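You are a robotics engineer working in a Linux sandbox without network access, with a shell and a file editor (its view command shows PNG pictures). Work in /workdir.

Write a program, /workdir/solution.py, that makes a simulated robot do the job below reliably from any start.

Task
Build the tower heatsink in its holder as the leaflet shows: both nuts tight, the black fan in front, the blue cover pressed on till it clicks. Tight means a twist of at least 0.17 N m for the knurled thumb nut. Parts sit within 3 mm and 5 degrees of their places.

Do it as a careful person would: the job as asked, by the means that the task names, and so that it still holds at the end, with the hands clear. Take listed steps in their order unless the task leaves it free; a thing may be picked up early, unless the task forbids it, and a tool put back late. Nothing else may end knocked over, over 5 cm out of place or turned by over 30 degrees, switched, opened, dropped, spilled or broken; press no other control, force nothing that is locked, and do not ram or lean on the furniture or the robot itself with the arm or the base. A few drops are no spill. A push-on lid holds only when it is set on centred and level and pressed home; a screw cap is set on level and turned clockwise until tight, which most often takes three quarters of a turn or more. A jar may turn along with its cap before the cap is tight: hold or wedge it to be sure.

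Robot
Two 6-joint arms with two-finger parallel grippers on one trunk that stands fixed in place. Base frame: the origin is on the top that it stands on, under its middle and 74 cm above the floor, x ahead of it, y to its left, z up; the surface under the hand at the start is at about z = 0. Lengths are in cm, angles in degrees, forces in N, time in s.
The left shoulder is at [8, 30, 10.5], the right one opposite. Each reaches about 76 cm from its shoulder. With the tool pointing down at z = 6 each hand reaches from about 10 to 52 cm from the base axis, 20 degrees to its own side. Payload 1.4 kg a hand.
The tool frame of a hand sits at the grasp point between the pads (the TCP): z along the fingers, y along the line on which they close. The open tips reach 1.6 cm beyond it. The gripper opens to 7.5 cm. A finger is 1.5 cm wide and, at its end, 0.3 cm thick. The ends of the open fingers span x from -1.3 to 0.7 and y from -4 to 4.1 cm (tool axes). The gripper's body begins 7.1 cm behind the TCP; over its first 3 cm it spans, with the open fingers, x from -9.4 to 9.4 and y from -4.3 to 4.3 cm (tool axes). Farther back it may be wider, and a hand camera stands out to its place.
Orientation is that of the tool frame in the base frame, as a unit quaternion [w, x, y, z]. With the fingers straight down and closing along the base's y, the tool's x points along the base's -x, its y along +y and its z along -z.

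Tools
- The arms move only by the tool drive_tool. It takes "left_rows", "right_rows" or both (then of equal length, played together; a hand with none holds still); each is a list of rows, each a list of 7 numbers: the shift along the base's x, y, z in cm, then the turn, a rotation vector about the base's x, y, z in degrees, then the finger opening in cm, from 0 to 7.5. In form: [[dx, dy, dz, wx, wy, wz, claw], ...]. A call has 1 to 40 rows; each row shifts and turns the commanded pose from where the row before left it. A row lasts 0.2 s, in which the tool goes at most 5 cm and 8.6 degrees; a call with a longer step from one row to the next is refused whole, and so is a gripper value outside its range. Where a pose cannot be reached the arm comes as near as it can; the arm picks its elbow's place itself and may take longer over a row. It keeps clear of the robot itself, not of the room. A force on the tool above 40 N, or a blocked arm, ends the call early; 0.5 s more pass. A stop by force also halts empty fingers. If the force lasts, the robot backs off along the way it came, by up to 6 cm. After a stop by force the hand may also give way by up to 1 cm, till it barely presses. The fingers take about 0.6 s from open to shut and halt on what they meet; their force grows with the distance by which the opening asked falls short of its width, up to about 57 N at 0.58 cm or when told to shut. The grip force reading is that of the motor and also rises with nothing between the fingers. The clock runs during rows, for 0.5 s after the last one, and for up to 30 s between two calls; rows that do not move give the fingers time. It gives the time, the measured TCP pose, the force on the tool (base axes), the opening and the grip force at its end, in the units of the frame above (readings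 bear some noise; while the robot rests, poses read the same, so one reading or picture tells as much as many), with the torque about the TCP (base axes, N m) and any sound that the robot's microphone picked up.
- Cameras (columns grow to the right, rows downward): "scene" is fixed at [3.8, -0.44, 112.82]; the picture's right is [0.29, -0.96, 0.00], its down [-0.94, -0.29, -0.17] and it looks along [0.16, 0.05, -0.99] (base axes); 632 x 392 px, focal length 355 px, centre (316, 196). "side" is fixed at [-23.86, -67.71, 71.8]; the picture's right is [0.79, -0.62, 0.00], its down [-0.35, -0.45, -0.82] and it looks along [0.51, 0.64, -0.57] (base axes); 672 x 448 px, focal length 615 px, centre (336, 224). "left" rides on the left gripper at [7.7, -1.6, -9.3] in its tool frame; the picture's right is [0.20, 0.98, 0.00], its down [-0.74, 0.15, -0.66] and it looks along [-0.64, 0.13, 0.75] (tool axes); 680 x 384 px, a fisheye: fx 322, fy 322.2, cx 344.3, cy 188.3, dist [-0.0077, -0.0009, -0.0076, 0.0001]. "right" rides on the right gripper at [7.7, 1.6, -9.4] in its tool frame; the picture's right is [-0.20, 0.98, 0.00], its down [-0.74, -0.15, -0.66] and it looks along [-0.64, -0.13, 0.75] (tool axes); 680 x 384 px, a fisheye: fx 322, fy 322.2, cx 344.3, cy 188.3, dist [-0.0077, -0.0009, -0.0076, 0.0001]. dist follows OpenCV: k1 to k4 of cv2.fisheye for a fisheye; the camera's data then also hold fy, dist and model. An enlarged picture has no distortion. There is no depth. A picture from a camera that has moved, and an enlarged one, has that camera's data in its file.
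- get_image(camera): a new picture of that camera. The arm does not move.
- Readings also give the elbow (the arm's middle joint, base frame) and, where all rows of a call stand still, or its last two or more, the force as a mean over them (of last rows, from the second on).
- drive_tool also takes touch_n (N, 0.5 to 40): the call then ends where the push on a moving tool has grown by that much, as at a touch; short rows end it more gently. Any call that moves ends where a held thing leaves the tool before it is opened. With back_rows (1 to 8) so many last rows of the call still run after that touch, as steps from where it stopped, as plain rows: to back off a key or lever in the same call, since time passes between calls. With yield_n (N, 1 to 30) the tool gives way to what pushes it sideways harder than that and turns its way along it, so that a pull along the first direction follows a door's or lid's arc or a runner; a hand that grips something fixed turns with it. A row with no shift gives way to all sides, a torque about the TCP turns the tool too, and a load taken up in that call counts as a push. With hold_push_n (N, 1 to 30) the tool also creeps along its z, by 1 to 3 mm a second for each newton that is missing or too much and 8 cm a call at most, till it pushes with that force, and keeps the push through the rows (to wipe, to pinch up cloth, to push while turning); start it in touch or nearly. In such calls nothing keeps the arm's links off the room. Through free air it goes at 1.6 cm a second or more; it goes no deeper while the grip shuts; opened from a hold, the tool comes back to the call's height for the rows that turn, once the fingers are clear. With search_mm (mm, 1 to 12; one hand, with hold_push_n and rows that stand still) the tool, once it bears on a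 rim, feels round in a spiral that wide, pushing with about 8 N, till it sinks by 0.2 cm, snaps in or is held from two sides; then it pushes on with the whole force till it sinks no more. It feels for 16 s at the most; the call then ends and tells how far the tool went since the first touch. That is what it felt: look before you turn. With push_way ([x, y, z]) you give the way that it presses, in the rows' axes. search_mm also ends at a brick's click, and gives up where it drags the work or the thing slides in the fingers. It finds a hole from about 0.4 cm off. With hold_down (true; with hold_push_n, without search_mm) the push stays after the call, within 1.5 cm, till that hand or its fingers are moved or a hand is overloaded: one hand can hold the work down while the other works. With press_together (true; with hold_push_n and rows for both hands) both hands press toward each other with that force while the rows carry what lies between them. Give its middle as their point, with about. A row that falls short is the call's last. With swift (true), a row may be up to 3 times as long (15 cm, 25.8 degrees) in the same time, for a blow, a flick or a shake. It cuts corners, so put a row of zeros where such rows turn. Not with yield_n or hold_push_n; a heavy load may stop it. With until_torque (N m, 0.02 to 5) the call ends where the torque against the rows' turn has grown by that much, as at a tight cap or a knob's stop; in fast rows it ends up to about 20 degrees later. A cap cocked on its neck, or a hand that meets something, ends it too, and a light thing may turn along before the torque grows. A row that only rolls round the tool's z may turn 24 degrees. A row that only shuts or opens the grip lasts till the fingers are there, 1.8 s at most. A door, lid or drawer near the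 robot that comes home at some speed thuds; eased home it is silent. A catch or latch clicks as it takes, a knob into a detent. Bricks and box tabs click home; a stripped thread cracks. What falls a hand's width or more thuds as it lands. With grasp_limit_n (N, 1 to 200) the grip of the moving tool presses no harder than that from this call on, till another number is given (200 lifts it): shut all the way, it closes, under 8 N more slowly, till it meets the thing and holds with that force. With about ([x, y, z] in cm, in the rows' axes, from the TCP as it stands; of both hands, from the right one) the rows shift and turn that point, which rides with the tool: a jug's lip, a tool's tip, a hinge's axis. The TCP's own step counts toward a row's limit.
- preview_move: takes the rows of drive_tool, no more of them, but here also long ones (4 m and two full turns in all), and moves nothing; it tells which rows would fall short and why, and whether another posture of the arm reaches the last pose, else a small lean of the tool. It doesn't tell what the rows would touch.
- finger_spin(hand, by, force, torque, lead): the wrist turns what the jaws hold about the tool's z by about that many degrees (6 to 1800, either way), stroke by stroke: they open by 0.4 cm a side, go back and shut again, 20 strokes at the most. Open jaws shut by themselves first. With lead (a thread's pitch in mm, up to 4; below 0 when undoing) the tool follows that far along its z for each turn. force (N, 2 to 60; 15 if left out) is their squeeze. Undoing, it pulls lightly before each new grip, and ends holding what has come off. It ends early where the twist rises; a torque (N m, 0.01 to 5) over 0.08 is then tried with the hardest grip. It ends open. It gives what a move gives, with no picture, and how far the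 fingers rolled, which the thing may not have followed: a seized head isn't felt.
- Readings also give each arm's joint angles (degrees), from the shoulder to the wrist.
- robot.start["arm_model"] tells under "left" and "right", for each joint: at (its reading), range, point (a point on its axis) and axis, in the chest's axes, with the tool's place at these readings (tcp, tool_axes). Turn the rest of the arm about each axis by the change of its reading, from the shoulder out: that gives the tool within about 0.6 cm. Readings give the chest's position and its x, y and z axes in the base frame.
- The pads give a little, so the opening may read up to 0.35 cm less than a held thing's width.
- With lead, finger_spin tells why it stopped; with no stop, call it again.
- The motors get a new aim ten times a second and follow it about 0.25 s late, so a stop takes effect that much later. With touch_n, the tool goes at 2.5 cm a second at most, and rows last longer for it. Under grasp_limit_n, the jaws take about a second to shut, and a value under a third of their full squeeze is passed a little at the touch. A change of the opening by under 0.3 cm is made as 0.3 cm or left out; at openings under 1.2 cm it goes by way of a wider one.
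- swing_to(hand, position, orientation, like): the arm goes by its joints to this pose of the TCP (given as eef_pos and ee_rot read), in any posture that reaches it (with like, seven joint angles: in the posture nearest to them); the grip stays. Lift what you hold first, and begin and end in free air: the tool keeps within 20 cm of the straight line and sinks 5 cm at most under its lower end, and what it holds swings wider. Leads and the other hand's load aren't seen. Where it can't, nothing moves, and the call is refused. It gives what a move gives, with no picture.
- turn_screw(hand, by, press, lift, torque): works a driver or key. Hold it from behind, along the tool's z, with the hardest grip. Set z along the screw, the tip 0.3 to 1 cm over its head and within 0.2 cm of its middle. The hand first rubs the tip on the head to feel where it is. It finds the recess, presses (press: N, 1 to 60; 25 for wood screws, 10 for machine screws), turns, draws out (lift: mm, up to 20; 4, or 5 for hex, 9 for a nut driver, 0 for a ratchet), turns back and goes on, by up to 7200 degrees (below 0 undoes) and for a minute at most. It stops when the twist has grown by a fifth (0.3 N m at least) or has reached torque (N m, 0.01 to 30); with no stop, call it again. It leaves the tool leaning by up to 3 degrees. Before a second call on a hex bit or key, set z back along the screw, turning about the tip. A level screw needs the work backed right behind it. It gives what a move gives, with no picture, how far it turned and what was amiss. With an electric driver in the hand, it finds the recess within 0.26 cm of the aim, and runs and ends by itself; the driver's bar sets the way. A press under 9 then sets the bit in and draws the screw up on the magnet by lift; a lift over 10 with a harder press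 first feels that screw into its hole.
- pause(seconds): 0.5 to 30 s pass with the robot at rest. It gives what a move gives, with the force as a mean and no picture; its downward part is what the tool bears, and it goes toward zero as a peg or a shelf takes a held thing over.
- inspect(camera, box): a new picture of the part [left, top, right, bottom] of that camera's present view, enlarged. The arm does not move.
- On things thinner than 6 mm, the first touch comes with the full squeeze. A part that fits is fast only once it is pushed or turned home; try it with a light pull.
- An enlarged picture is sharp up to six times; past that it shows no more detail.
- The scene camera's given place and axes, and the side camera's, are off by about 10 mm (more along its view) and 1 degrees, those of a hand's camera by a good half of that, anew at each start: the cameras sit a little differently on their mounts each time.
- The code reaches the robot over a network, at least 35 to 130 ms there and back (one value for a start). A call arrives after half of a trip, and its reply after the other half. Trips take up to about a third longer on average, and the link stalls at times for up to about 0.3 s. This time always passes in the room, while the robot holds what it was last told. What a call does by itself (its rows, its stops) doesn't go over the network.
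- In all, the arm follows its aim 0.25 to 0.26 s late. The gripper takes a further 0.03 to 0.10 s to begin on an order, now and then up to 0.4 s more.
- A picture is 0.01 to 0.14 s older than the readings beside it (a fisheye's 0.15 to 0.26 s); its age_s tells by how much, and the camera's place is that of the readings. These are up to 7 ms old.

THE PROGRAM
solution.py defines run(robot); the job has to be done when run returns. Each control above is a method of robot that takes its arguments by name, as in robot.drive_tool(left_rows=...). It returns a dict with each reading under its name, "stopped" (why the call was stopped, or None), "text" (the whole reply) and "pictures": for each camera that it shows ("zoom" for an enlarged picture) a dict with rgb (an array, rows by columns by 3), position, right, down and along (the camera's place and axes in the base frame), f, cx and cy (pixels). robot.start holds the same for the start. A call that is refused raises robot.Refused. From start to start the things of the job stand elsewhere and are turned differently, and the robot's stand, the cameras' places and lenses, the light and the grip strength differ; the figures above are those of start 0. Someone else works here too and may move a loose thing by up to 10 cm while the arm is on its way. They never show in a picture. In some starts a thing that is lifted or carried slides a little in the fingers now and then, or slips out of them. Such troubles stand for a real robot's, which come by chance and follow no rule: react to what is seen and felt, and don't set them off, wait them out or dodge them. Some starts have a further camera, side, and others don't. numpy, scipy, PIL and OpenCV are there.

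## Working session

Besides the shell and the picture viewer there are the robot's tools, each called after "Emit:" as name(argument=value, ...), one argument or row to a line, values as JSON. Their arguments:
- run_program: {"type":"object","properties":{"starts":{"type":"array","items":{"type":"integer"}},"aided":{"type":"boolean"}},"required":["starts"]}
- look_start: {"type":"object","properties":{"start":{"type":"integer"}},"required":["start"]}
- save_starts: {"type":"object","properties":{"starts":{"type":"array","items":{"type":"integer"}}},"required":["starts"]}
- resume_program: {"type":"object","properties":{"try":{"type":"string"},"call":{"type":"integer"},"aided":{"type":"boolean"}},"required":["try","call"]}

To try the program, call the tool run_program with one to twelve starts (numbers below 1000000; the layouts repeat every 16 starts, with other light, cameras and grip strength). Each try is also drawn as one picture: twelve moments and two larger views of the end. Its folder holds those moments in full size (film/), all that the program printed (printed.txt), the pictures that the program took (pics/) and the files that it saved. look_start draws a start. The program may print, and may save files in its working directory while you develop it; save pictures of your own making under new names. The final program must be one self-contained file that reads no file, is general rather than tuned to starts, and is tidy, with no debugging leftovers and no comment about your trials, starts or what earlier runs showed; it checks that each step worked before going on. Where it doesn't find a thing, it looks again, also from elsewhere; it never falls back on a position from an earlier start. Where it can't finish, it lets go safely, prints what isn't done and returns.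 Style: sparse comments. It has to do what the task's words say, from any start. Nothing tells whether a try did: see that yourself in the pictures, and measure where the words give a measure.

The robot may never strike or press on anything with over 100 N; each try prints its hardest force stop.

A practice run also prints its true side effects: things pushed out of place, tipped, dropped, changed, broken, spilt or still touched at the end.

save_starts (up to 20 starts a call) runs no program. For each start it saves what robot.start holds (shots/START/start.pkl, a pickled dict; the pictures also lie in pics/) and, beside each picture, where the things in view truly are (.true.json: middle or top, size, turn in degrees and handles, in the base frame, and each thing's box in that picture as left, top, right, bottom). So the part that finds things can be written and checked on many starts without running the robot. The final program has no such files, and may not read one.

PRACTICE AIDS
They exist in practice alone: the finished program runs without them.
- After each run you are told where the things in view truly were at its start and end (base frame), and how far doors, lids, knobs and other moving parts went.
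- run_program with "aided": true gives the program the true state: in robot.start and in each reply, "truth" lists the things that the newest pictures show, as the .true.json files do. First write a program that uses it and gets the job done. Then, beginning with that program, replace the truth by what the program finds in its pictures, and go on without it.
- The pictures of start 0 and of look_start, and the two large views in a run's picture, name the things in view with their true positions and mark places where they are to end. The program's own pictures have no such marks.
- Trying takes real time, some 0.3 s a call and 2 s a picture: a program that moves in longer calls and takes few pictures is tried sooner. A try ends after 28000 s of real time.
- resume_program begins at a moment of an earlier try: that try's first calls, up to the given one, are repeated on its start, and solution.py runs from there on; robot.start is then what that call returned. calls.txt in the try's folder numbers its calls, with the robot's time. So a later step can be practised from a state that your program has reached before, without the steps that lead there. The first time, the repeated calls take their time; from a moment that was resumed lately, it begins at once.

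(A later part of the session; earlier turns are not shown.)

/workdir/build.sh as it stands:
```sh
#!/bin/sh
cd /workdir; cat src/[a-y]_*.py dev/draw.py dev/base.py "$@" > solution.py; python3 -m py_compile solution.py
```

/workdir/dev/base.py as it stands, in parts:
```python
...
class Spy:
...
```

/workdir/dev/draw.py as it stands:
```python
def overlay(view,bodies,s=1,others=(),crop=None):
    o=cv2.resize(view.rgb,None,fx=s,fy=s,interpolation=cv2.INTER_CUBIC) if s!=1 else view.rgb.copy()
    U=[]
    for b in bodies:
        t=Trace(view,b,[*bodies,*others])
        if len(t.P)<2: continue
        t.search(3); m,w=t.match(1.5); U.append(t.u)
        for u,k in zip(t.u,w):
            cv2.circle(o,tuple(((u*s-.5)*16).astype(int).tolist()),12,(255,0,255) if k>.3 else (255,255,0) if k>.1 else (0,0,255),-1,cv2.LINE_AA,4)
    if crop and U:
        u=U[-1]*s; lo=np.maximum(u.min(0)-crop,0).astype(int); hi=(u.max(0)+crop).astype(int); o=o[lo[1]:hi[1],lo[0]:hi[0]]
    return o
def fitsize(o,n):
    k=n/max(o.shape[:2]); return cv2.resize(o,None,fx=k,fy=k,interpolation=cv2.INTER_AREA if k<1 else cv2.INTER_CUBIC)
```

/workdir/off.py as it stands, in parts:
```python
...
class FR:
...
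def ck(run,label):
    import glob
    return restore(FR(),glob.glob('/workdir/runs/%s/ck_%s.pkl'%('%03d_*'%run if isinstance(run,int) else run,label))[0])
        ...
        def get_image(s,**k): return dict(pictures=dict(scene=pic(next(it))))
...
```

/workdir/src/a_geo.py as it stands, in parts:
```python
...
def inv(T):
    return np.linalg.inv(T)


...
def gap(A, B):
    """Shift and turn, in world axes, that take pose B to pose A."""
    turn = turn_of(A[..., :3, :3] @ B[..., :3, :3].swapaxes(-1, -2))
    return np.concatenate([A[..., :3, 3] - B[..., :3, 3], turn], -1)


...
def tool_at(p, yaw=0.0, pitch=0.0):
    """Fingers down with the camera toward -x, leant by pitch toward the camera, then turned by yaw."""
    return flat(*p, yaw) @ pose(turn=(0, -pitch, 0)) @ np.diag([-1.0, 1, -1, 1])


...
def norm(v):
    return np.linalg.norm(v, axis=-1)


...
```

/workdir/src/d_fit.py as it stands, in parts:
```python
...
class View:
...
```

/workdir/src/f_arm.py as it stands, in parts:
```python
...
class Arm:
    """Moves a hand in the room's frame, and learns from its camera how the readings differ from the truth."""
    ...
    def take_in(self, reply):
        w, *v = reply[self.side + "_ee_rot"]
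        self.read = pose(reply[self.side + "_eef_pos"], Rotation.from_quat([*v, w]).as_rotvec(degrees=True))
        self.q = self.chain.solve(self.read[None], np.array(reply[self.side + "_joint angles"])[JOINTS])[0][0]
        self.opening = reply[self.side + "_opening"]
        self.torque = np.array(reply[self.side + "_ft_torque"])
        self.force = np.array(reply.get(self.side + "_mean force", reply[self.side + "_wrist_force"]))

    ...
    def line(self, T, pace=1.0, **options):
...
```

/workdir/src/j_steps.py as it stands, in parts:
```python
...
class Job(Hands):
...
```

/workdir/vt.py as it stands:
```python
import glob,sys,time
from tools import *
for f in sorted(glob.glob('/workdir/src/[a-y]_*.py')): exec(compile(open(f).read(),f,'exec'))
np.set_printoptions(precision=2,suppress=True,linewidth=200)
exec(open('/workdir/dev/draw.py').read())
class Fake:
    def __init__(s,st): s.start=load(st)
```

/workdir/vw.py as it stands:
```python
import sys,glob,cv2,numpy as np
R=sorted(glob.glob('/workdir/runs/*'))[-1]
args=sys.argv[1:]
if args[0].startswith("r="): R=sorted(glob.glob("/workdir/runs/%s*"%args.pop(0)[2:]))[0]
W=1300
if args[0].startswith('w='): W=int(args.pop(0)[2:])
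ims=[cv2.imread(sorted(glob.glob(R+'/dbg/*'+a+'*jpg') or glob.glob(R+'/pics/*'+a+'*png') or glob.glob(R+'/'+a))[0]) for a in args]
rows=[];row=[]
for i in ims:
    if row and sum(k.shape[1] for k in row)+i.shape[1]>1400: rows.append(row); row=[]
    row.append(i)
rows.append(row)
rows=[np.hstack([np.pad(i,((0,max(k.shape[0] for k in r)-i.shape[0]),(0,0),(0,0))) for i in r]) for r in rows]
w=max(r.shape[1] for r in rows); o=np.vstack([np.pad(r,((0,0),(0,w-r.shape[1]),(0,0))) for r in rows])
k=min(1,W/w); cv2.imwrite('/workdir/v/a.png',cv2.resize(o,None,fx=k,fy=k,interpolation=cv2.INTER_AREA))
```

```bash
cd /workdir; cat > mv.sh <<'EOF'
#!/bin/sh
# mv.sh RUN FROM TO
cd /workdir; awk -v a=$2 -v b=$3 '/^[0-9]/{n=$1} n>=a&&n<=b' runs/$1/moves.txt | sed 's/  */ /g; s/\[ /[/g; s/ \]/]/g; s/\b0\./\./g; s/ drive//; s/stopped in row.*/STOP/' | cut -c1-${W:-170}
EOF
chmod +x mv.sh; ./mv.sh 042_start0 52 76; python3 vw.py r=042_start0 1421_lost 0295_ 2>&1 | tail -1; ls runs/042_start0/dbg | grep -E "lost" | grep jpg
```

```text
52 t106 l n2 d[. . . . . .] c0.00 -> p[20.08 20.75 2.05] F[-1.16 -.03 2.55] M[.06 -.33 .] o5.14 g57 
# width 5.14 5.20
53 t108 l n7 d[.04 .02 3.51 -. . -.] c0.00 -> p[20.09 20.79 5.43] F[. -.39 -1.89] M[.01 .02 .02] o5.14 g57 
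# grip base .62 [.22 . -.06 .01 -.36 -.18] .62 [.23 . -.08 -.02 -.39 -.2]
# CHECKPOINT held1 t=108 real=99 cpu=21 rss=307
55 t113 l n17 d[12.08 -25.43 2.64 .38 -1.45 7.1] c0.00 -> p[32.09 -4.46 7.88] F[1.63 -1.87 -.94] M[.04 .05 .] o5.14 g57 
56 t114 l n3 d[.09 -.24 .23 -.92 -.47 .19] c0.00 -> p[32.19 -4.65 8.1] F[1.64 -1.44 -1.09] M[-.02 .04 -.02] o5.14 g56 
# grip base .59 [.24 .02 -.1 -.11 -.5 -.28] .59 [.24 .02 -.1 -.15 -.53 -.3]
# fix left .18 .69 [.11 -.02 -.17 .03 -.08 -.01]
# align .69 [-.07 .08 .15 .12 .11 -.08] TRUE [.1 -.1 7.4] yaw 90.0 tilt 1 | mine [.07 -.08 7.4] -89.9 .2
59 t118 l n7 d[-.14 -.05 -4.14 .12 .12 -.14] c0.00 -> p[32.05 -4.77 4.26] F[.29 -.14 -.55] M[.02 .01 -.01] o5.14 g57 
60 t119 l n3 d[. -.01 -.11 .14 .15 -.08] c0.00 -> p[32.07 -4.7 4.03] F[.07 .16 -.78] M[.04 -.01 .02] o5.14 g57 
# grip base .59 [.24 .02 -.1 .05 -.38 -.17] .59 [.25 .02 -.11 .13 -.46 -.13]
# fix left .11 .64 [-.01 -.08 .07 .14 -. -.]
# align .64 [.03 .15 -.11 .05 -. -.03] TRUE [. -.2 3.4] yaw 90.0 tilt 0 | mine [-.03 -.15 3.38] -90.0 .0
63 t121 l n3 d[.02 .05 .15 -.22 -.11 .17] c0.00 -> p[32.12 -4.79 4.14] F[-1.13 1.35 -2.14] M[-.03 . -.01] o5.14 g56 
64 t123 l n5 d[-. -. -.5 . -. .] c0.00 -> p[32.05 -4.66 3.74] F[.28 -.39 -1.05] M[.01 -.02 .02] o5.14 g57 
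65 t124 l n4 d[.02 -.06 .44 -.04 .06 -.04] c0.00 -> p[32.2 -4.84 4.02] F[-.88 1.2 -2.37] M[.03 -.03 .03] o5.14 g57 
66 t126 l n5 d[-. -. -.5 . -. .] c0.00 -> p[32.11 -4.74 3.67] F[-.12 .26 -.82] M[.03 .02 .03] o5.14 g57 
67 t128 l n7 d[-.01 -. -.7 . . .] c0.00 -> p[32.06 -4.71 3.28] F[.07 1.31 6.19] M[-.06 -.04 -.02] o5.14 g57 
# feed [. . -.08] [-.01 .04 -.17 -.05 .01 .13] [.07 1.31 6.19]
68 t129 l n3 d[.01 -.04 . -. -. .] c0.00 -> p[32.06 -4.71 3.28] F[-.39 1.77 6.32] M[-.09 -.01 -.04] o5.14 g57 
# feed [.01 -.04 -.08] [-.01 .04 -.17 -.05 .01 .13] [-.39 1.77 6.32]
69 t130 l n3 d[-.04 .01 -. . -. .] c0.00 -> p[32.01 -4.76 3.25] F[.51 1.27 6.41] M[-.09 .15 -.07] o5.14 g57 
# feed [-.03 -.03 -.08] [-.06 -.02 -.2 -.12 -.11 -.02] [.51 1.27 6.41]
70 t132 l n3 d[.06 -.08 . -. -. .] c0.00 -> p[32.02 -4.78 3.23] F[-2.07 4.15 5.05] M[-.14 -.13 .01] o5.14 g58 
# feed [.03 -.11 -.08] [-.05 -.04 -.22 -.05 -.02 -.03] [-2.07 4.15 5.05]
71 t133 l n4 d[.12 .13 -. . .01 -.] c0.00 -> p[32.11 -4.71 3.25] F[-2.74 3.76 4.07] M[-.07 -.12 .01] o5.14 g57 
# feed [.15 .03 -.08] [.04 .04 -.2 -.05 .01 .13] [-2.74 3.76 4.07]
72 t134 l n4 d[-.18 -.06 . . -.01 .] c0.00 -> p[32.02 -4.79 3.23] F[-.81 2.06 6.] M[-.11 -.09 .05] o5.14 g57 
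# feed [-.03 -.04 -.08] [-.05 -.04 -.22 .03 .06 -.05] [-.81 2.06 6.]
73 t136 l n4 d[.03 .03 -.32 . . -.] c0.00 {'touch_n': 8} -> p[32.01 -4.74 3.12] F[-.71 2.63 10.3] M[.06 .12 -.06] o5.14 g57 
# lower False [-.06 .01 .09 -.05 .01 .13] [-.71 2.63 10.3]
74 t137 l n2 d[. . . . . .] c5.90 -> p[32.06 -4.88 3.1] F[-.97 2.2 8.4] M[.04 .01 .] o5.96 g2 
75 t139 l n7 d[.02 -.1 3.87 -.46 .06 .04] c5.90 -> p[32.19 -5.17 6.23] F[.52 -.09 -.94] M[. . -.03] o5.94 g0 
# seated base .33 .56 [.04 -.38 .32 -9.75 .23 -.31] TRUE [. -.1 2.6] yaw 90.0 tilt 9 | mine [.05 -.11 2.65] 89.7 9.8
IndexError: list index out of range
1251_lost.jpg
1421_lost.jpg
```

```bash
cd /workdir; cat > d9.py <<'EOF'
exec(open('/workdir/off.py').read())
for r in sorted(glob.glob('runs/04[12]*')):
    r=r[5:]; j=ck(r,'step00'); st=j.robot.start; s=r
    for a in j.arms:
        b=Arm(j.robot,a.side,None); s+=' %s %s'%(a.side[0],gap(a.told_mount,b.told_mount))
    print(s)
print(st.keys())
EOF
python3 d9.py 2>&1 | cut -c1-700; grep -n "get_image" runs/042_start0/calls.txt | head -3; ls runs/042_start0/pics | head -30 | tr '\n' ' '
```

```text
041_start10 l [ 0.11  0.02 -0.04  0.    0.12 -0.02] r [-0.   -0.03  0.03  0.08 -0.09 -0.03]
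041_start11 l [ 0.08 -0.01 -0.02  0.15  0.11 -0.01] r [-0.03 -0.01 -0.   -0.22 -0.04  0.09]
041_start12 l [-0.01  0.03 -0.01 -0.15  0.07 -0.08] r [ 0.02 -0.03 -0.01 -0.12 -0.03 -0.16]
041_start13 l [ 0.08 -0.11  0.   -0.   -0.03 -0.09] r [-0.02  0.02  0.02  0.04  0.03 -0.02]
041_start8 l [-0.08 -0.03  0.02 -0.06 -0.07 -0.04] r [ 0.03 -0.05  0.01 -0.01  0.   -0.01]
041_start9 l [ 0.09  0.   -0.02  0.14 -0.06 -0.08] r [-0.01 -0.   -0.02 -0.02 -0.02  0.03]
042_start0 l [ 0.14  0.09  0.01 -0.06 -0.05 -0.03] r [-0.02 -0.03  0.03 -0.01 -0.18 -0.03]
042_start14 l [ 0.1  -0.07 -0.04  0.07  0.02 -0.05] r [-0.01 -0.02 -0.01 -0.06 -0.03 -0.13]
042_start15 l [ 0.05 -0.05 -0.02  0.15  0.06  0.01] r [ 0.04  0.03  0.02 -0.05 -0.01 -0.01]
042_start3 l [-0.07  0.07  0.01  0.13  0.15 -0.09] r [ 0.07 -0.01  0.05 -0.17 -0.12  0.07]
042_start4 l [-0.09 -0.02 -0.    0.08  0.11 -0.05] r [ 0.01  0.02 -0.02 -0.19  0.04  0.02]
042_start7 l [ 0.12  0.06 -0.02  0.12  0.01  0.06] r [ 0.05 -0.02  0.    0.   -0.16 -0.  ]
dict_keys(['stopped', 'text', 't', 'left_eef_pos', 'left_ee_rot', 'left_wrist_force', 'left_ft_torque', 'left_opening', 'left_finger_force', 'left_joint angles', 'left_elbow', 'right_eef_pos', 'right_ee_rot', 'right_wrist_force', 'right_ft_torque', 'right_opening', 'right_finger_force', 'right_joint angles', 'right_elbow', 'chest position', 'chest axes', 'truth', 'pictures', 'arm_model'])
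5:5 12.0 s get_image
13:13 24.9 s get_image
15:15 26.3 s get_image
000_left.json 000_left.png 000_right.json 000_right.png 000_scene.json 000_scene.png 000_side.json 000_side.png 007_scene.json 007_scene.png 008_zoom.json 008_zoom.png 009_zoom.json 009_zoom.png 010_zoom.json 010_zoom.png 011_zoom.json 011_zoom.png 012_zoom.json 012_zoom.png 013_zoom.json 013_zoom.png 016_left.json 016_left.png 018_left.json 018_left.png 022_left.json 022_left.png 024_left.json 024_left.png 
```

```bash
cd /workdir; ./mv.sh 042_start0 12 20 | cut -c1-120; for n in 000 016 018 022; do cat runs/042_start0/pics/${n}_left.json | tr -d ' \n' | cut -c1-200; echo; done; ./mv.sh 042_start0 58 62 | cut -c1-100; ls runs/042_start0/pics | grep -E "^0(6|7)" | grep json | tr '\n' ' '; for f in runs/042_start0/pics/07[0-4]*json; do cat $f | tr -d ' \n' | cut -c1-130; echo; done
```

```text
12 t25 l n2 d[. . . . . .] c7.50 -> p[5.94 53.3 18.19] F[.21 -.4 .06] M[-.03 .01 .03] o7.50 g0 
14 t26 l n2 d[. . . . . .] c2.50 -> p[6. 53.38 18.15] F[-.33 -.92 -.8] M[. . -.04] o2.49 g0 
16 t28 l n2 d[. . . . . .] c7.50 -> p[5.96 53.4 18.14] F[-.21 -.71 -.63] M[.02 -.03 .] o7.50 g0 
17 t33 l n23 d[15.02 -49.27 -3.12 -.45 -.62 -145.32] c7.50 -> p[21.02 4.35 15.13] F[-.27 .56 -.66] M[-.04 .02 .05] o7.50
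# fix left 5.39 .53 [-1.4 -.83 .14 -.9 -.88 -2.58]
19 t37 l n11 d[13.06 -1.74 -. -23.69 2.8 -58.27] c7.50 -> p[34.11 2.53 15.09] F[-1.73 1. -1.07] M[. -.01 -.04] o7.50 g0 
# fix left .68 .61 [.51 .2 -.54 -1.34 -1.4 .33]
{"position":[22.92,28.07,23.45],"right":[-0.2064,0.9784,-0.0046],"down":[0.7401,0.1592,0.6535],"along":[0.6401,0.1315,-0.757],"f":322.0,"cx":344.3,"cy":188.3,"fy":322.2,"dist":[-0.0077,-0.0009,-0.0076

{"position":[7.58,43.47,25.25],"right":[-0.9786,-0.2004,-0.0454],"down":[-0.1521,0.5581,0.8157],"along":[-0.1381,0.8053,-0.5767],"f":322.0,"cx":344.3,"cy":188.3,"fy":322.2,"dist":[-0.0077,-0.0009,-0.0

{"position":[7.62,43.51,25.24],"right":[-0.9793,-0.1979,-0.044],"down":[-0.1498,0.5605,0.8144],"along":[-0.1365,0.8042,-0.5786],"f":322.0,"cx":344.3,"cy":188.3,"fy":322.2,"dist":[-0.0077,-0.0009,-0.00

{"position":[14.02,11.44,22.03],"right":[0.6914,0.7206,-0.0519],"down":[0.437,-0.36,0.8243],"along":[0.5753,-0.5926,-0.5638],"f":322.0,"cx":344.3,"cy":188.3,"fy":322.2,"dist":[-0.0077,-0.0009,-0.0076,

59 t118 l n7 d[-.14 -.05 -4.14 .12 .12 -.14] c0.00 -> p[32.05 -4.77 4.26] F[.29 -.14 -.55] M[.02 .01
60 t119 l n3 d[. -.01 -.11 .14 .15 -.08] c0.00 -> p[32.07 -4.7 4.03] F[.07 .16 -.78] M[.04 -.01 .02]
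# grip base .59 [.24 .02 -.1 .05 -.38 -.17] .59 [.25 .02 -.11 .13 -.46 -.13]
# fix left .11 .64 [-.01 -.08 .07 .14 -. -.]
# align .64 [.03 .15 -.11 .05 -. -.03] TRUE [. -.2 3.4] yaw 90.0 tilt 0 | mine [-.03 -.15 3.38] -90.
060_left.json 068_left.json 072_left.json 073_zoom.json 076_left.json 077_zoom.json {"position":[30.22,5.99,13.54],"right":[0.9661,0.233,-0.1114],"down":[0.2013,-0.4093,0.8899],"along":[0.1617,-0.8821,-0.4424],"f":

{"position":[30.22,5.99,13.54],"right":[0.9661,0.233,-0.1114],"down":[0.2013,-0.4093,0.8899],"along":[0.1617,-0.8821,-0.4424],"f":
```

```bash
cd /workdir; cat > dev/t3.py <<'EOF'
def run(robot):
    SPY[0]=robot=Spy(robot); j=Job(robot); a=j.left; m0=a.told_mount
    def rd(r):
        a.take_in(r); return a.read.copy()
    def cam():
        r=robot.get_image(camera='left'); return View(r['pictures']['left']).told@inv(m0), r
    a.line(tool_at([30,20,14],-60,25),2)
    rng=np.random.default_rng(0)
    for k in range(10):
        d=np.r_[rng.normal(size=3)*[.3,.3,.5],0,0,0]*(k%3>0)
        A=rd(robot.drive_tool(left_rows=[[*d,7.5 if k%2 else 5]]+[[0]*6+[7.5 if k%2 else 5]]*2))
        B,r=cam(); C=rd(robot.pause(seconds=0.5)); D,_=cam(); E=rd(robot.pause(seconds=3)); F,_=cam()
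        print(k,np.round(norm(d),1),*[np.round(gap(x,A)[:3],2) for x in (B,C,D,E,F)],np.round(gap(B,A)[3:],2))
    print(list(r.keys()), r['text'][:300])
EOF
./build.sh dev/t3.py
```

```text
(no output)
```

Emit:
run_program(
  starts=[0],
  aided=true,
)

```text
start 0: the program ran to its end; ended at 66 s after 61 calls; force stops 0; side effects: none; picture: runs/043_start0/film.png
truly, at the start (base frame, cm): copper base block middle [20.2, 19.7, 1.6], turned 83.0 degrees; looped heat pipe middle [35.6, 23.5, 7.0], turned -90.0 degrees; looped heat pipe middle [39.4, 23.5, 7.0], turned -90.0 degrees; looped heat pipe middle [43.4, 23.5, 7.0], turned -90.0 degrees; clamp bar middle [57.2, 28.4, 0.9], turned -167.0 degrees; fin pack middle [25.2, -30.9, 1.0], turned 106.0 degrees; fin pack middle [8.5, -11.4, 1.0], turned 6.0 degrees; fin pack middle [53.1, -31.6, 1.0], turned -105.0 degrees; fin pack middle [21.5, -17.6, 1.0], turned -111.0 degrees; slide-on fan middle [37.9, -19.7, 4.2], turned 29.0 degrees; slide-on fan middle [38.3, -33.8, 4.2], turned -71.0 degrees; knurled thumb nut middle [14.6, 1.5, 0.7], turned 15.0 degrees; knurled thumb nut middle [24.0, 6.4, 0.7], turned -154.0 degrees; top cover middle [38.4, 11.3, 0.7], turned -107.0 degrees; carton middle [43.0, 48.5, 4.5], turned 0.0 degrees; carton middle [43.0, -54.5, 4.5], turned 0.0 degrees
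truly, at the end (base frame, cm): copper base block middle [20.2, 19.7, 1.6], turned 83.0 degrees; looped heat pipe middle [35.6, 23.5, 7.0], turned -90.0 degrees; looped heat pipe middle [39.4, 23.5, 7.0], turned -90.0 degrees; looped heat pipe middle [43.4, 23.5, 7.0], turned -90.0 degrees; clamp bar middle [57.2, 28.4, 0.9], turned -167.0 degrees; fin pack middle [25.2, -30.9, 1.0], turned 106.0 degrees; fin pack middle [8.5, -11.4, 1.0], turned 6.0 degrees; fin pack middle [53.1, -31.6, 1.0], turned -105.0 degrees; fin pack middle [21.5, -17.6, 1.0], turned -111.0 degrees; slide-on fan middle [37.9, -19.7, 4.2], turned 29.0 degrees; slide-on fan middle [38.3, -33.8, 4.2], turned -71.0 degrees; knurled thumb nut middle [14.6, 1.5, 0.7], turned 15.0 degrees; knurled thumb nut middle [24.0, 6.4, 0.7], turned -154.0 degrees; top cover middle [38.4, 11.3, 0.7], turned -107.0 degrees; carton middle [43.0, -54.5, 4.5], turned 0.0 degrees; tower heatsink leaflet middle [58.0, -3.2, 13.3], turned -90.0 degrees
0 0.0 [ 0.01 -0.03 -0.03] [-0.01  0.    0.  ] [ 0.01 -0.03 -0.03] [-0.01  0.   -0.01] [ 0.   -0.03 -0.04] [-0.12 -0.05  0.06]
1 0.2 [ 0.03 -0.02 -0.05] [ 0.   -0.01  0.01] [ 0.04 -0.02 -0.05] [ 0.02 -0.02  0.02] [ 0.05 -0.03 -0.03] [-0.12  0.08  0.11]
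2 0.6 [ 0.04 -0.04 -0.03] [0. 0. 0.] [ 0.04 -0.04 -0.03] [ 0.    0.01 -0.02] [ 0.03 -0.02 -0.05] [-0.06  0.03  0.07]
3 0.0 [ 0.03 -0.02 -0.05] [-0.01  0.   -0.01] [ 0.03 -0.02 -0.05] [-0.01  0.   -0.01] [ 0.02 -0.02 -0.06] [-0.07 -0.03  0.  ]
4 0.9 [ 0.01 -0.03 -0.02] [-0.01  0.   -0.01] [ 0.01 -0.03 -0.03] [-0.02  0.   -0.02] [-0.   -0.03 -0.04] [-0.07  0.02  0.08]
5 0.3 [ 0.02 -0.04 -0.03] [ 0.   -0.01  0.01] [ 0.02 -0.04 -0.02] [ 0.   -0.01  0.01] [ 0.03 -0.04 -0.02] [-0.1   0.08  0.01]
6 0.0 [ 0.   -0.01 -0.01] [0. 0. 0.] [ 0.01 -0.01 -0.01] [ 0.01 -0.01  0.02] [ 0.03 -0.01  0.  ] [-0.14  0.11  0.07]
7 0.5 [ 0.04 -0.04 -0.01] [ 0.   -0.01  0.01] [ 0.04 -0.04 -0.01] [ 0.02 -0.02  0.02] [ 0.06 -0.05  0.01] [-0.09  0.12  0.  ]
8 0.5 [ 0.06 -0.05 -0.02] [ 0.    0.   -0.01] [ 0.05 -0.05 -0.02] [-0.01  0.01 -0.03] [ 0.05 -0.04 -0.04] [-0.11  0.01 -0.01]
9 0.0 [ 0.04 -0.02 -0.05] [0. 0. 0.] [ 0.04 -0.02 -0.05] [ 0.    0.   -0.01] [ 0.04 -0.02 -0.05] [-0.15  0.08 -0.01]
['stopped', 'text', 'taken', 'truth', 'pictures'] taken
```

```bash
cd /workdir; ./mv.sh 042_start0 293 300; echo ...; ./mv.sh 042_start0 366 404
```

```text
294 t456 l n32 d[29.3 33.26 -.55 8.31 21.65 12.76] c7.50 -> p[51.14 23.29 7.01] F[-2.8 3. 5.4] M[-.51 -.83 .02] o7.46 g0 STOP
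# TROUBLE the left arm met something on its way
# relay bar left .73 0 [14. 10.36 .] [. . 150.] True 90 20
295 t458 l n5 d[6.17 5.03 .48 1.61 -6.17 7.06] c7.50 -> p[57.31 28.12 7.15] F[-3.32 .59 -.75] M[-.02 .02 -.03] o7.50 g0 
296 t460 l n2 d[. . . . . .] c6.00 -> p[57.45 28.19 7.23] F[-1.89 .08 -.2] M[-.04 .02 .04] o6.00 g0 
# study bar .57 .57 [-.36 -. -. -. -. .08]
298 t462 l n4 d[-.35 -.01 -3.05 -.02 .02 .01] c6.00 -> p[57.11 28.16 3.91] F[3.2 .06 .2] M[.02 . .] o6.00 g0 
299 t463 l n3 d[-.14 .14 .48 -.34 .13 .23] c6.00 -> p[57.11 28.27 4.38] F[.35 -.03 -.16] M[.01 -.02 -.01] o6.00 g0 
# study bar .52 .52 [.1 .01 . . -. .1]
...
366 t598 r n5 d[-.24 .58 -2.96 .12 .08 .97] c4.60 -> p[14.44 13.79 3.91] F[.27 -1.24 .45] M[.03 . -.02] o4.58 g0 
367 t599 r n3 d[-.06 .26 .38 -.35 .35 .67] c4.60 -> p[14.39 14.12 4.35] F[-.28 -2.96 -.49] M[-.02 -.01 -.02] o4.58 g0 
# study bar .68 .68 [-.02 -.02 . -. . .1]
369 t601 r n3 d[.02 -.03 .05 .05 .06 .01] c4.60 -> p[14.39 14.13 4.35] F[-.4 -2.31 -.31] M[.01 . -.01] o4.58 g0 
370 t603 r n8 d[-.03 .02 -2.6 -. -. .] c4.60 {'touch_n': 12} -> p[14.4 14.04 2.] F[-.35 -1.71 4.48] M[.12 .03 .01] o4.58 g0 
# grasp miss [-.03 .02 -.23 -.11 .09 -.04]
371 t605 r n2 d[. . . . . .] c0.00 -> p[14.46 14.12 1.98] F[-.37 .11 4.53] M[-.02 .06 .01] o2.73 g57 
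# width 2.73 2.80
372 t607 r n7 d[.04 -.02 3.5 . . -.] c0.00 -> p[14.4 14.14 5.01] F[-.16 -.36 -1.48] M[-.02 .03 .03] o2.73 g57 
# grip bar .43 [.06 . .02 -.03 -.17 .1] .55 [.07 .1 .14 .29 -2.19 1.4]
# SLID
# CHECKPOINT held5 t=607 real=542 cpu=71 rss=360
374 t617 r n40 d[18.61 -19.47 15.03 34.08 -2.14 -156.47] c0.00 -> p[33.07 -5.26 20.25] F[-2. -1.6 -2.3] M[. -.01 -.01] o2.73 g57 
375 t619 r n6 d[2.48 -.89 .38 4.85 -1.76 -18.08] c0.00 -> p[35.32 -6.23 20.54] F[-.62 -.04 -.26] M[-.02 -.02 .] o2.71 g57 
376 t620 r n3 d[.1 -.05 .08 .14 -.14 -.45] c0.00 -> p[35.54 -6.19 20.73] F[-1.26 -1.3 -2.17] M[-.01 -.02 -.01] o2.71 g57 
# grip bar .50 [-. -.03 -.01 .37 -.21 -.36] .60 [.24 -.01 -.47 .56 2.14 -.46]
# SLID
# fix right .24 .00 [-. -.01 -. -.01 .01 -.]
# align .00 [.44 -.14 -.33 .85 -2.11 -.34] TRUE [-.4 .3 18.5] yaw -89.0 tilt 27 | mine [-.36 .15 18.68] -89.4 26.9
379 t622 r n3 d[.32 -.03 -.27 .76 -2.15 -.11] c0.00 -> p[35.66 -6.34 20.31] F[1.14 1.93 1.1] M[-.02 .06 .05] o2.71 g58 
# grip bar .60 [. -. -.01 .01 .07 -.03] .60 [.01 -. -.01 .02 .09 -.03]
# fix right .24 .00 [-. .02 -. .01 -. -.]
# align .00 [.25 -.01 .09 .32 -.69 -.13] TRUE [-.2 .1 18.1] yaw -89.0 tilt 29 | mine [-.19 .01 18.26] -89.8 28.3
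382 t629 r n16 d[.55 .18 -12.55 .37 29.07 -.78] c0.00 {'touch_n': 12} -> p[36.57 -6.16 7.88] F[-2.3 -1.33 -1.53] M[-.01 -.01 .] o2.71 g56 
383 t630 r n4 d[-.01 .01 -1.8 -. -. .] c0.00 -> p[36.47 -6.09 6.67] F[3.45 .14 11.65] M[.17 .17 -.01] o2.71 g57 
384 t632 r n3 d[-.1 -.07 -.54 -.48 .48 .6] c0.00 -> p[36.45 -6.06 6.5] F[3.32 -1.68 17.28] M[.12 .16 -.03] o2.71 g57 
385 t633 r n3 d[-.07 -.08 -.32 -.31 .14 .07] c0.00 -> p[36.36 -6.11 6.37] F[4.5 -.98 21.98] M[.2 .15 -.09] o2.71 g57 
386 t634 r n3 d[-. -.03 -.15 -.32 .15 .1] c0.00 -> p[36.33 -6.1 6.32] F[4.1 -2.34 23.57] M[.24 .13 -.14] o2.71 g57 
# grip bar .41 [-.04 -.07 .01 .19 .35 -.41] .44 [-.08 -.06 -.09 .71 2.35 -.34]
# fix right .20 .30 [.15 -.04 .01 .17 -.46 -.12]
# align .30 [-.22 -.03 -.29 -.5 .3 -.02] TRUE [.2 . 6.1] yaw -90.0 tilt 4 | mine [.21 .02 5.59] -89.8 .6
389 t637 r n4 d[-.26 .06 .18 . .15 -.15] c0.00 -> p[36.37 -6.07 6.39] F[4.67 -2.14 22.5] M[.23 .11 -.08] o2.71 g57 
390 t638 r n5 d[-.01 . -.5 -. -. .] c0.00 -> p[36.26 -6.12 6.22] F[6.17 -1.81 28.69] M[.29 .17 -.09] o2.71 g57 
391 t640 r n3 d[-.12 .01 .17 -.3 .32 -.12] c0.00 -> p[36.24 -6.1 6.25] F[4.71 -2.81 25.44] M[.23 .11 -.09] o2.71 g56 
392 t641 r n5 d[-.01 . -.5 -. -. .] c0.00 -> p[36.19 -6.15 5.9] F[6.19 -2.49 29.07] M[.31 .11 -.1] o2.71 g56 
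393 t643 r n4 d[-.07 .03 .39 -.22 .32 -.12] c0.00 -> p[36.22 -6.09 6.19] F[4.75 -3.11 27.09] M[.23 .01 -.05] o2.71 g57 
394 t644 r n5 d[-.01 . -.5 -. -. .] c0.00 -> p[36.16 -6.1 5.84] F[6.23 -2.46 29.92] M[.29 .1 -.1] o2.71 g57 
395 t646 r n4 d[-.05 -. .44 .11 .18 -.14] c0.00 -> p[36.19 -6.08 6.13] F[4.23 -2.59 27.41] M[.22 -.04 -.05] o2.71 g57 
396 t647 r n5 d[-.01 . -.5 -. -. .] c0.00 -> p[36.19 -6.09 5.85] F[6.29 -2.27 30.99] M[.35 .08 -.15] o2.71 g57 
397 t649 r n7 d[-.01 . -.7 -. -. .] c0.00 -> p[36.37 -5.98 6.5] F[1.6 -1.1 12.7] M[-.04 -.04 -.01] o2.71 g57 STOP
# feed [. . 1.2] [.31 .16 .91 1.01 -1.12 -.05] [1.6 -1.1 12.7]
398 t652 r n13 d[-.6 -.27 -1.45 -1.02 1.13 .07] c0.00 -> p[36.14 -6.12 5.82] F[6.06 -2.59 29.72] M[.25 .06 -.07] o2.71 g58 
# feed [-.31 -.16 1.2] [.07 .01 .26 1.21 -.65 -.03] [6.06 -2.59 29.72]
399 t653 r n3 d[-.12 .03 . -.01 -. .] c0.00 -> p[36.1 -6.09 5.8] F[5.99 -3.76 30.1] M[.34 .09 -.11] o2.71 g57 
# feed [-.43 -.12 1.2] [.04 .03 .23 .99 -.77 .08] [5.99 -3.76 30.1]
400 t654 r n3 d[-.03 -.13 -. .01 . -.] c0.00 -> p[36.1 -6.13 5.79] F[6.82 -2.44 31.03] M[.34 .09 -.11] o2.71 g56 
# feed [-.46 -.25 1.2] [.04 . .21 1.22 -.88 -.03] [6.82 -2.44 31.03]
401 t656 r n3 d[.04 .09 . -. -. .] c0.00 -> p[36.11 -6.11 5.78] F[4.61 -3.62 30.52] M[.28 . -.11] o2.71 g57 
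# feed [-.42 -.16 1.2] [.05 .02 .2 1.11 -.88 -.04] [4.61 -3.62 30.52]
402 t657 r n4 d[-.18 -.05 . -. -. .] c0.00 -> p[36.06 -6.11 5.78] F[7.15 -2.81 30.16] M[.27 .07 -.13] o2.71 g57 
# feed [-.6 -.2 1.2] [.01 .03 .19 1.24 -1.11 -.04] [7.15 -2.81 30.16]
403 t658 r n4 d[.12 -.11 -. .01 . -.] c0.00 -> p[36.08 -6.12 5.76] F[5.78 -2.82 30.09] M[.29 .08 -.11] o2.71 g57 
# feed [-.47 -.31 1.2] [.03 .02 .17 1.24 -1.11 -.04] [5.78 -2.82 30.09]
404 t660 r n4 d[-.07 .15 . -.01 -. .] c0.00 -> p[36.04 -6.08 5.79] F[7.5 -3.74 30.18] M[.29 .07 -.16] o2.71 g57 
# feed [-.54 -.16 1.2] [-.02 .05 .2 1.12 -1.11 .07] [7.5 -3.74 30.18]
```

```bash
cd /workdir; ls; wc -l src/*; cat build.sh; cat final.py; cat lg.sh; cat mv.sh
```

```text
__pycache__
build.sh
d1.py
d10.py
d2.py
d3.py
d4.py
d5.py
d6.py
d7.py
d8.py
d9.py
dd.sh
dev
dry.py
ed.py
final.py
last.sh
layouts.pkl
lg.sh
mv.sh
off.py
old
pics
runs
shots
solution.py
src
start0
tools.py
v
vt.py
vw.py
   113 src/a_geo.py
   142 src/b_shape.py
   191 src/c_parts.py
   194 src/d_fit.py
    62 src/e_chain.py
   314 src/f_arm.py
   191 src/g_find.py
   258 src/h_bench.py
   405 src/i_hands.py
   344 src/j_steps.py
  2214 total
#!/bin/sh
cd /workdir; cat src/[a-y]_*.py dev/draw.py dev/base.py "$@" > solution.py; python3 -m py_compile solution.py
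import re,glob,py_compile
out=[]
for f in sorted(glob.glob('/workdir/src/[a-y]_*.py')):
    for l in open(f).read().splitlines():
        if re.match(r'\s*(note|snap|keep)\(',l) or l.endswith('# dev'): continue
        out.append(l)
s='\n'.join(out)+'\n'
s=re.sub(r'\n+(# -{20,})',r'\n\n\n\1',s)
open('/workdir/solution.py','w').write(s); py_compile.compile('/workdir/solution.py',doraise=True)
print(len(out),'lines; longest',max(map(len,out)))
for i,l in enumerate(s.splitlines()):
    if len(l)>120: print(i+1,len(l))
#!/bin/sh
# lg.sh PATTERN [N] [RUN]
cd /workdir; R=$(ls -d runs/${3:-}* | tail -1); grep -E "^[0-9]+ +($1)" $R/log.txt | tail -${2:-60} | sed 's/  */ /g; s/\[ /[/g; s/ \]/]/g; s/\b0\./\./g' | cut -c1-${W:-150}
#!/bin/sh
# mv.sh RUN FROM TO
cd /workdir; awk -v a=$2 -v b=$3 '/^[0-9]/{n=$1} n>=a&&n<=b' runs/$1/moves.txt | sed 's/  */ /g; s/\[ /[/g; s/ \]/]/g; s/\b0\./\./g; s/ drive//; s/stopped in row.*/STOP/' | cut -c1-${W:-170}
```

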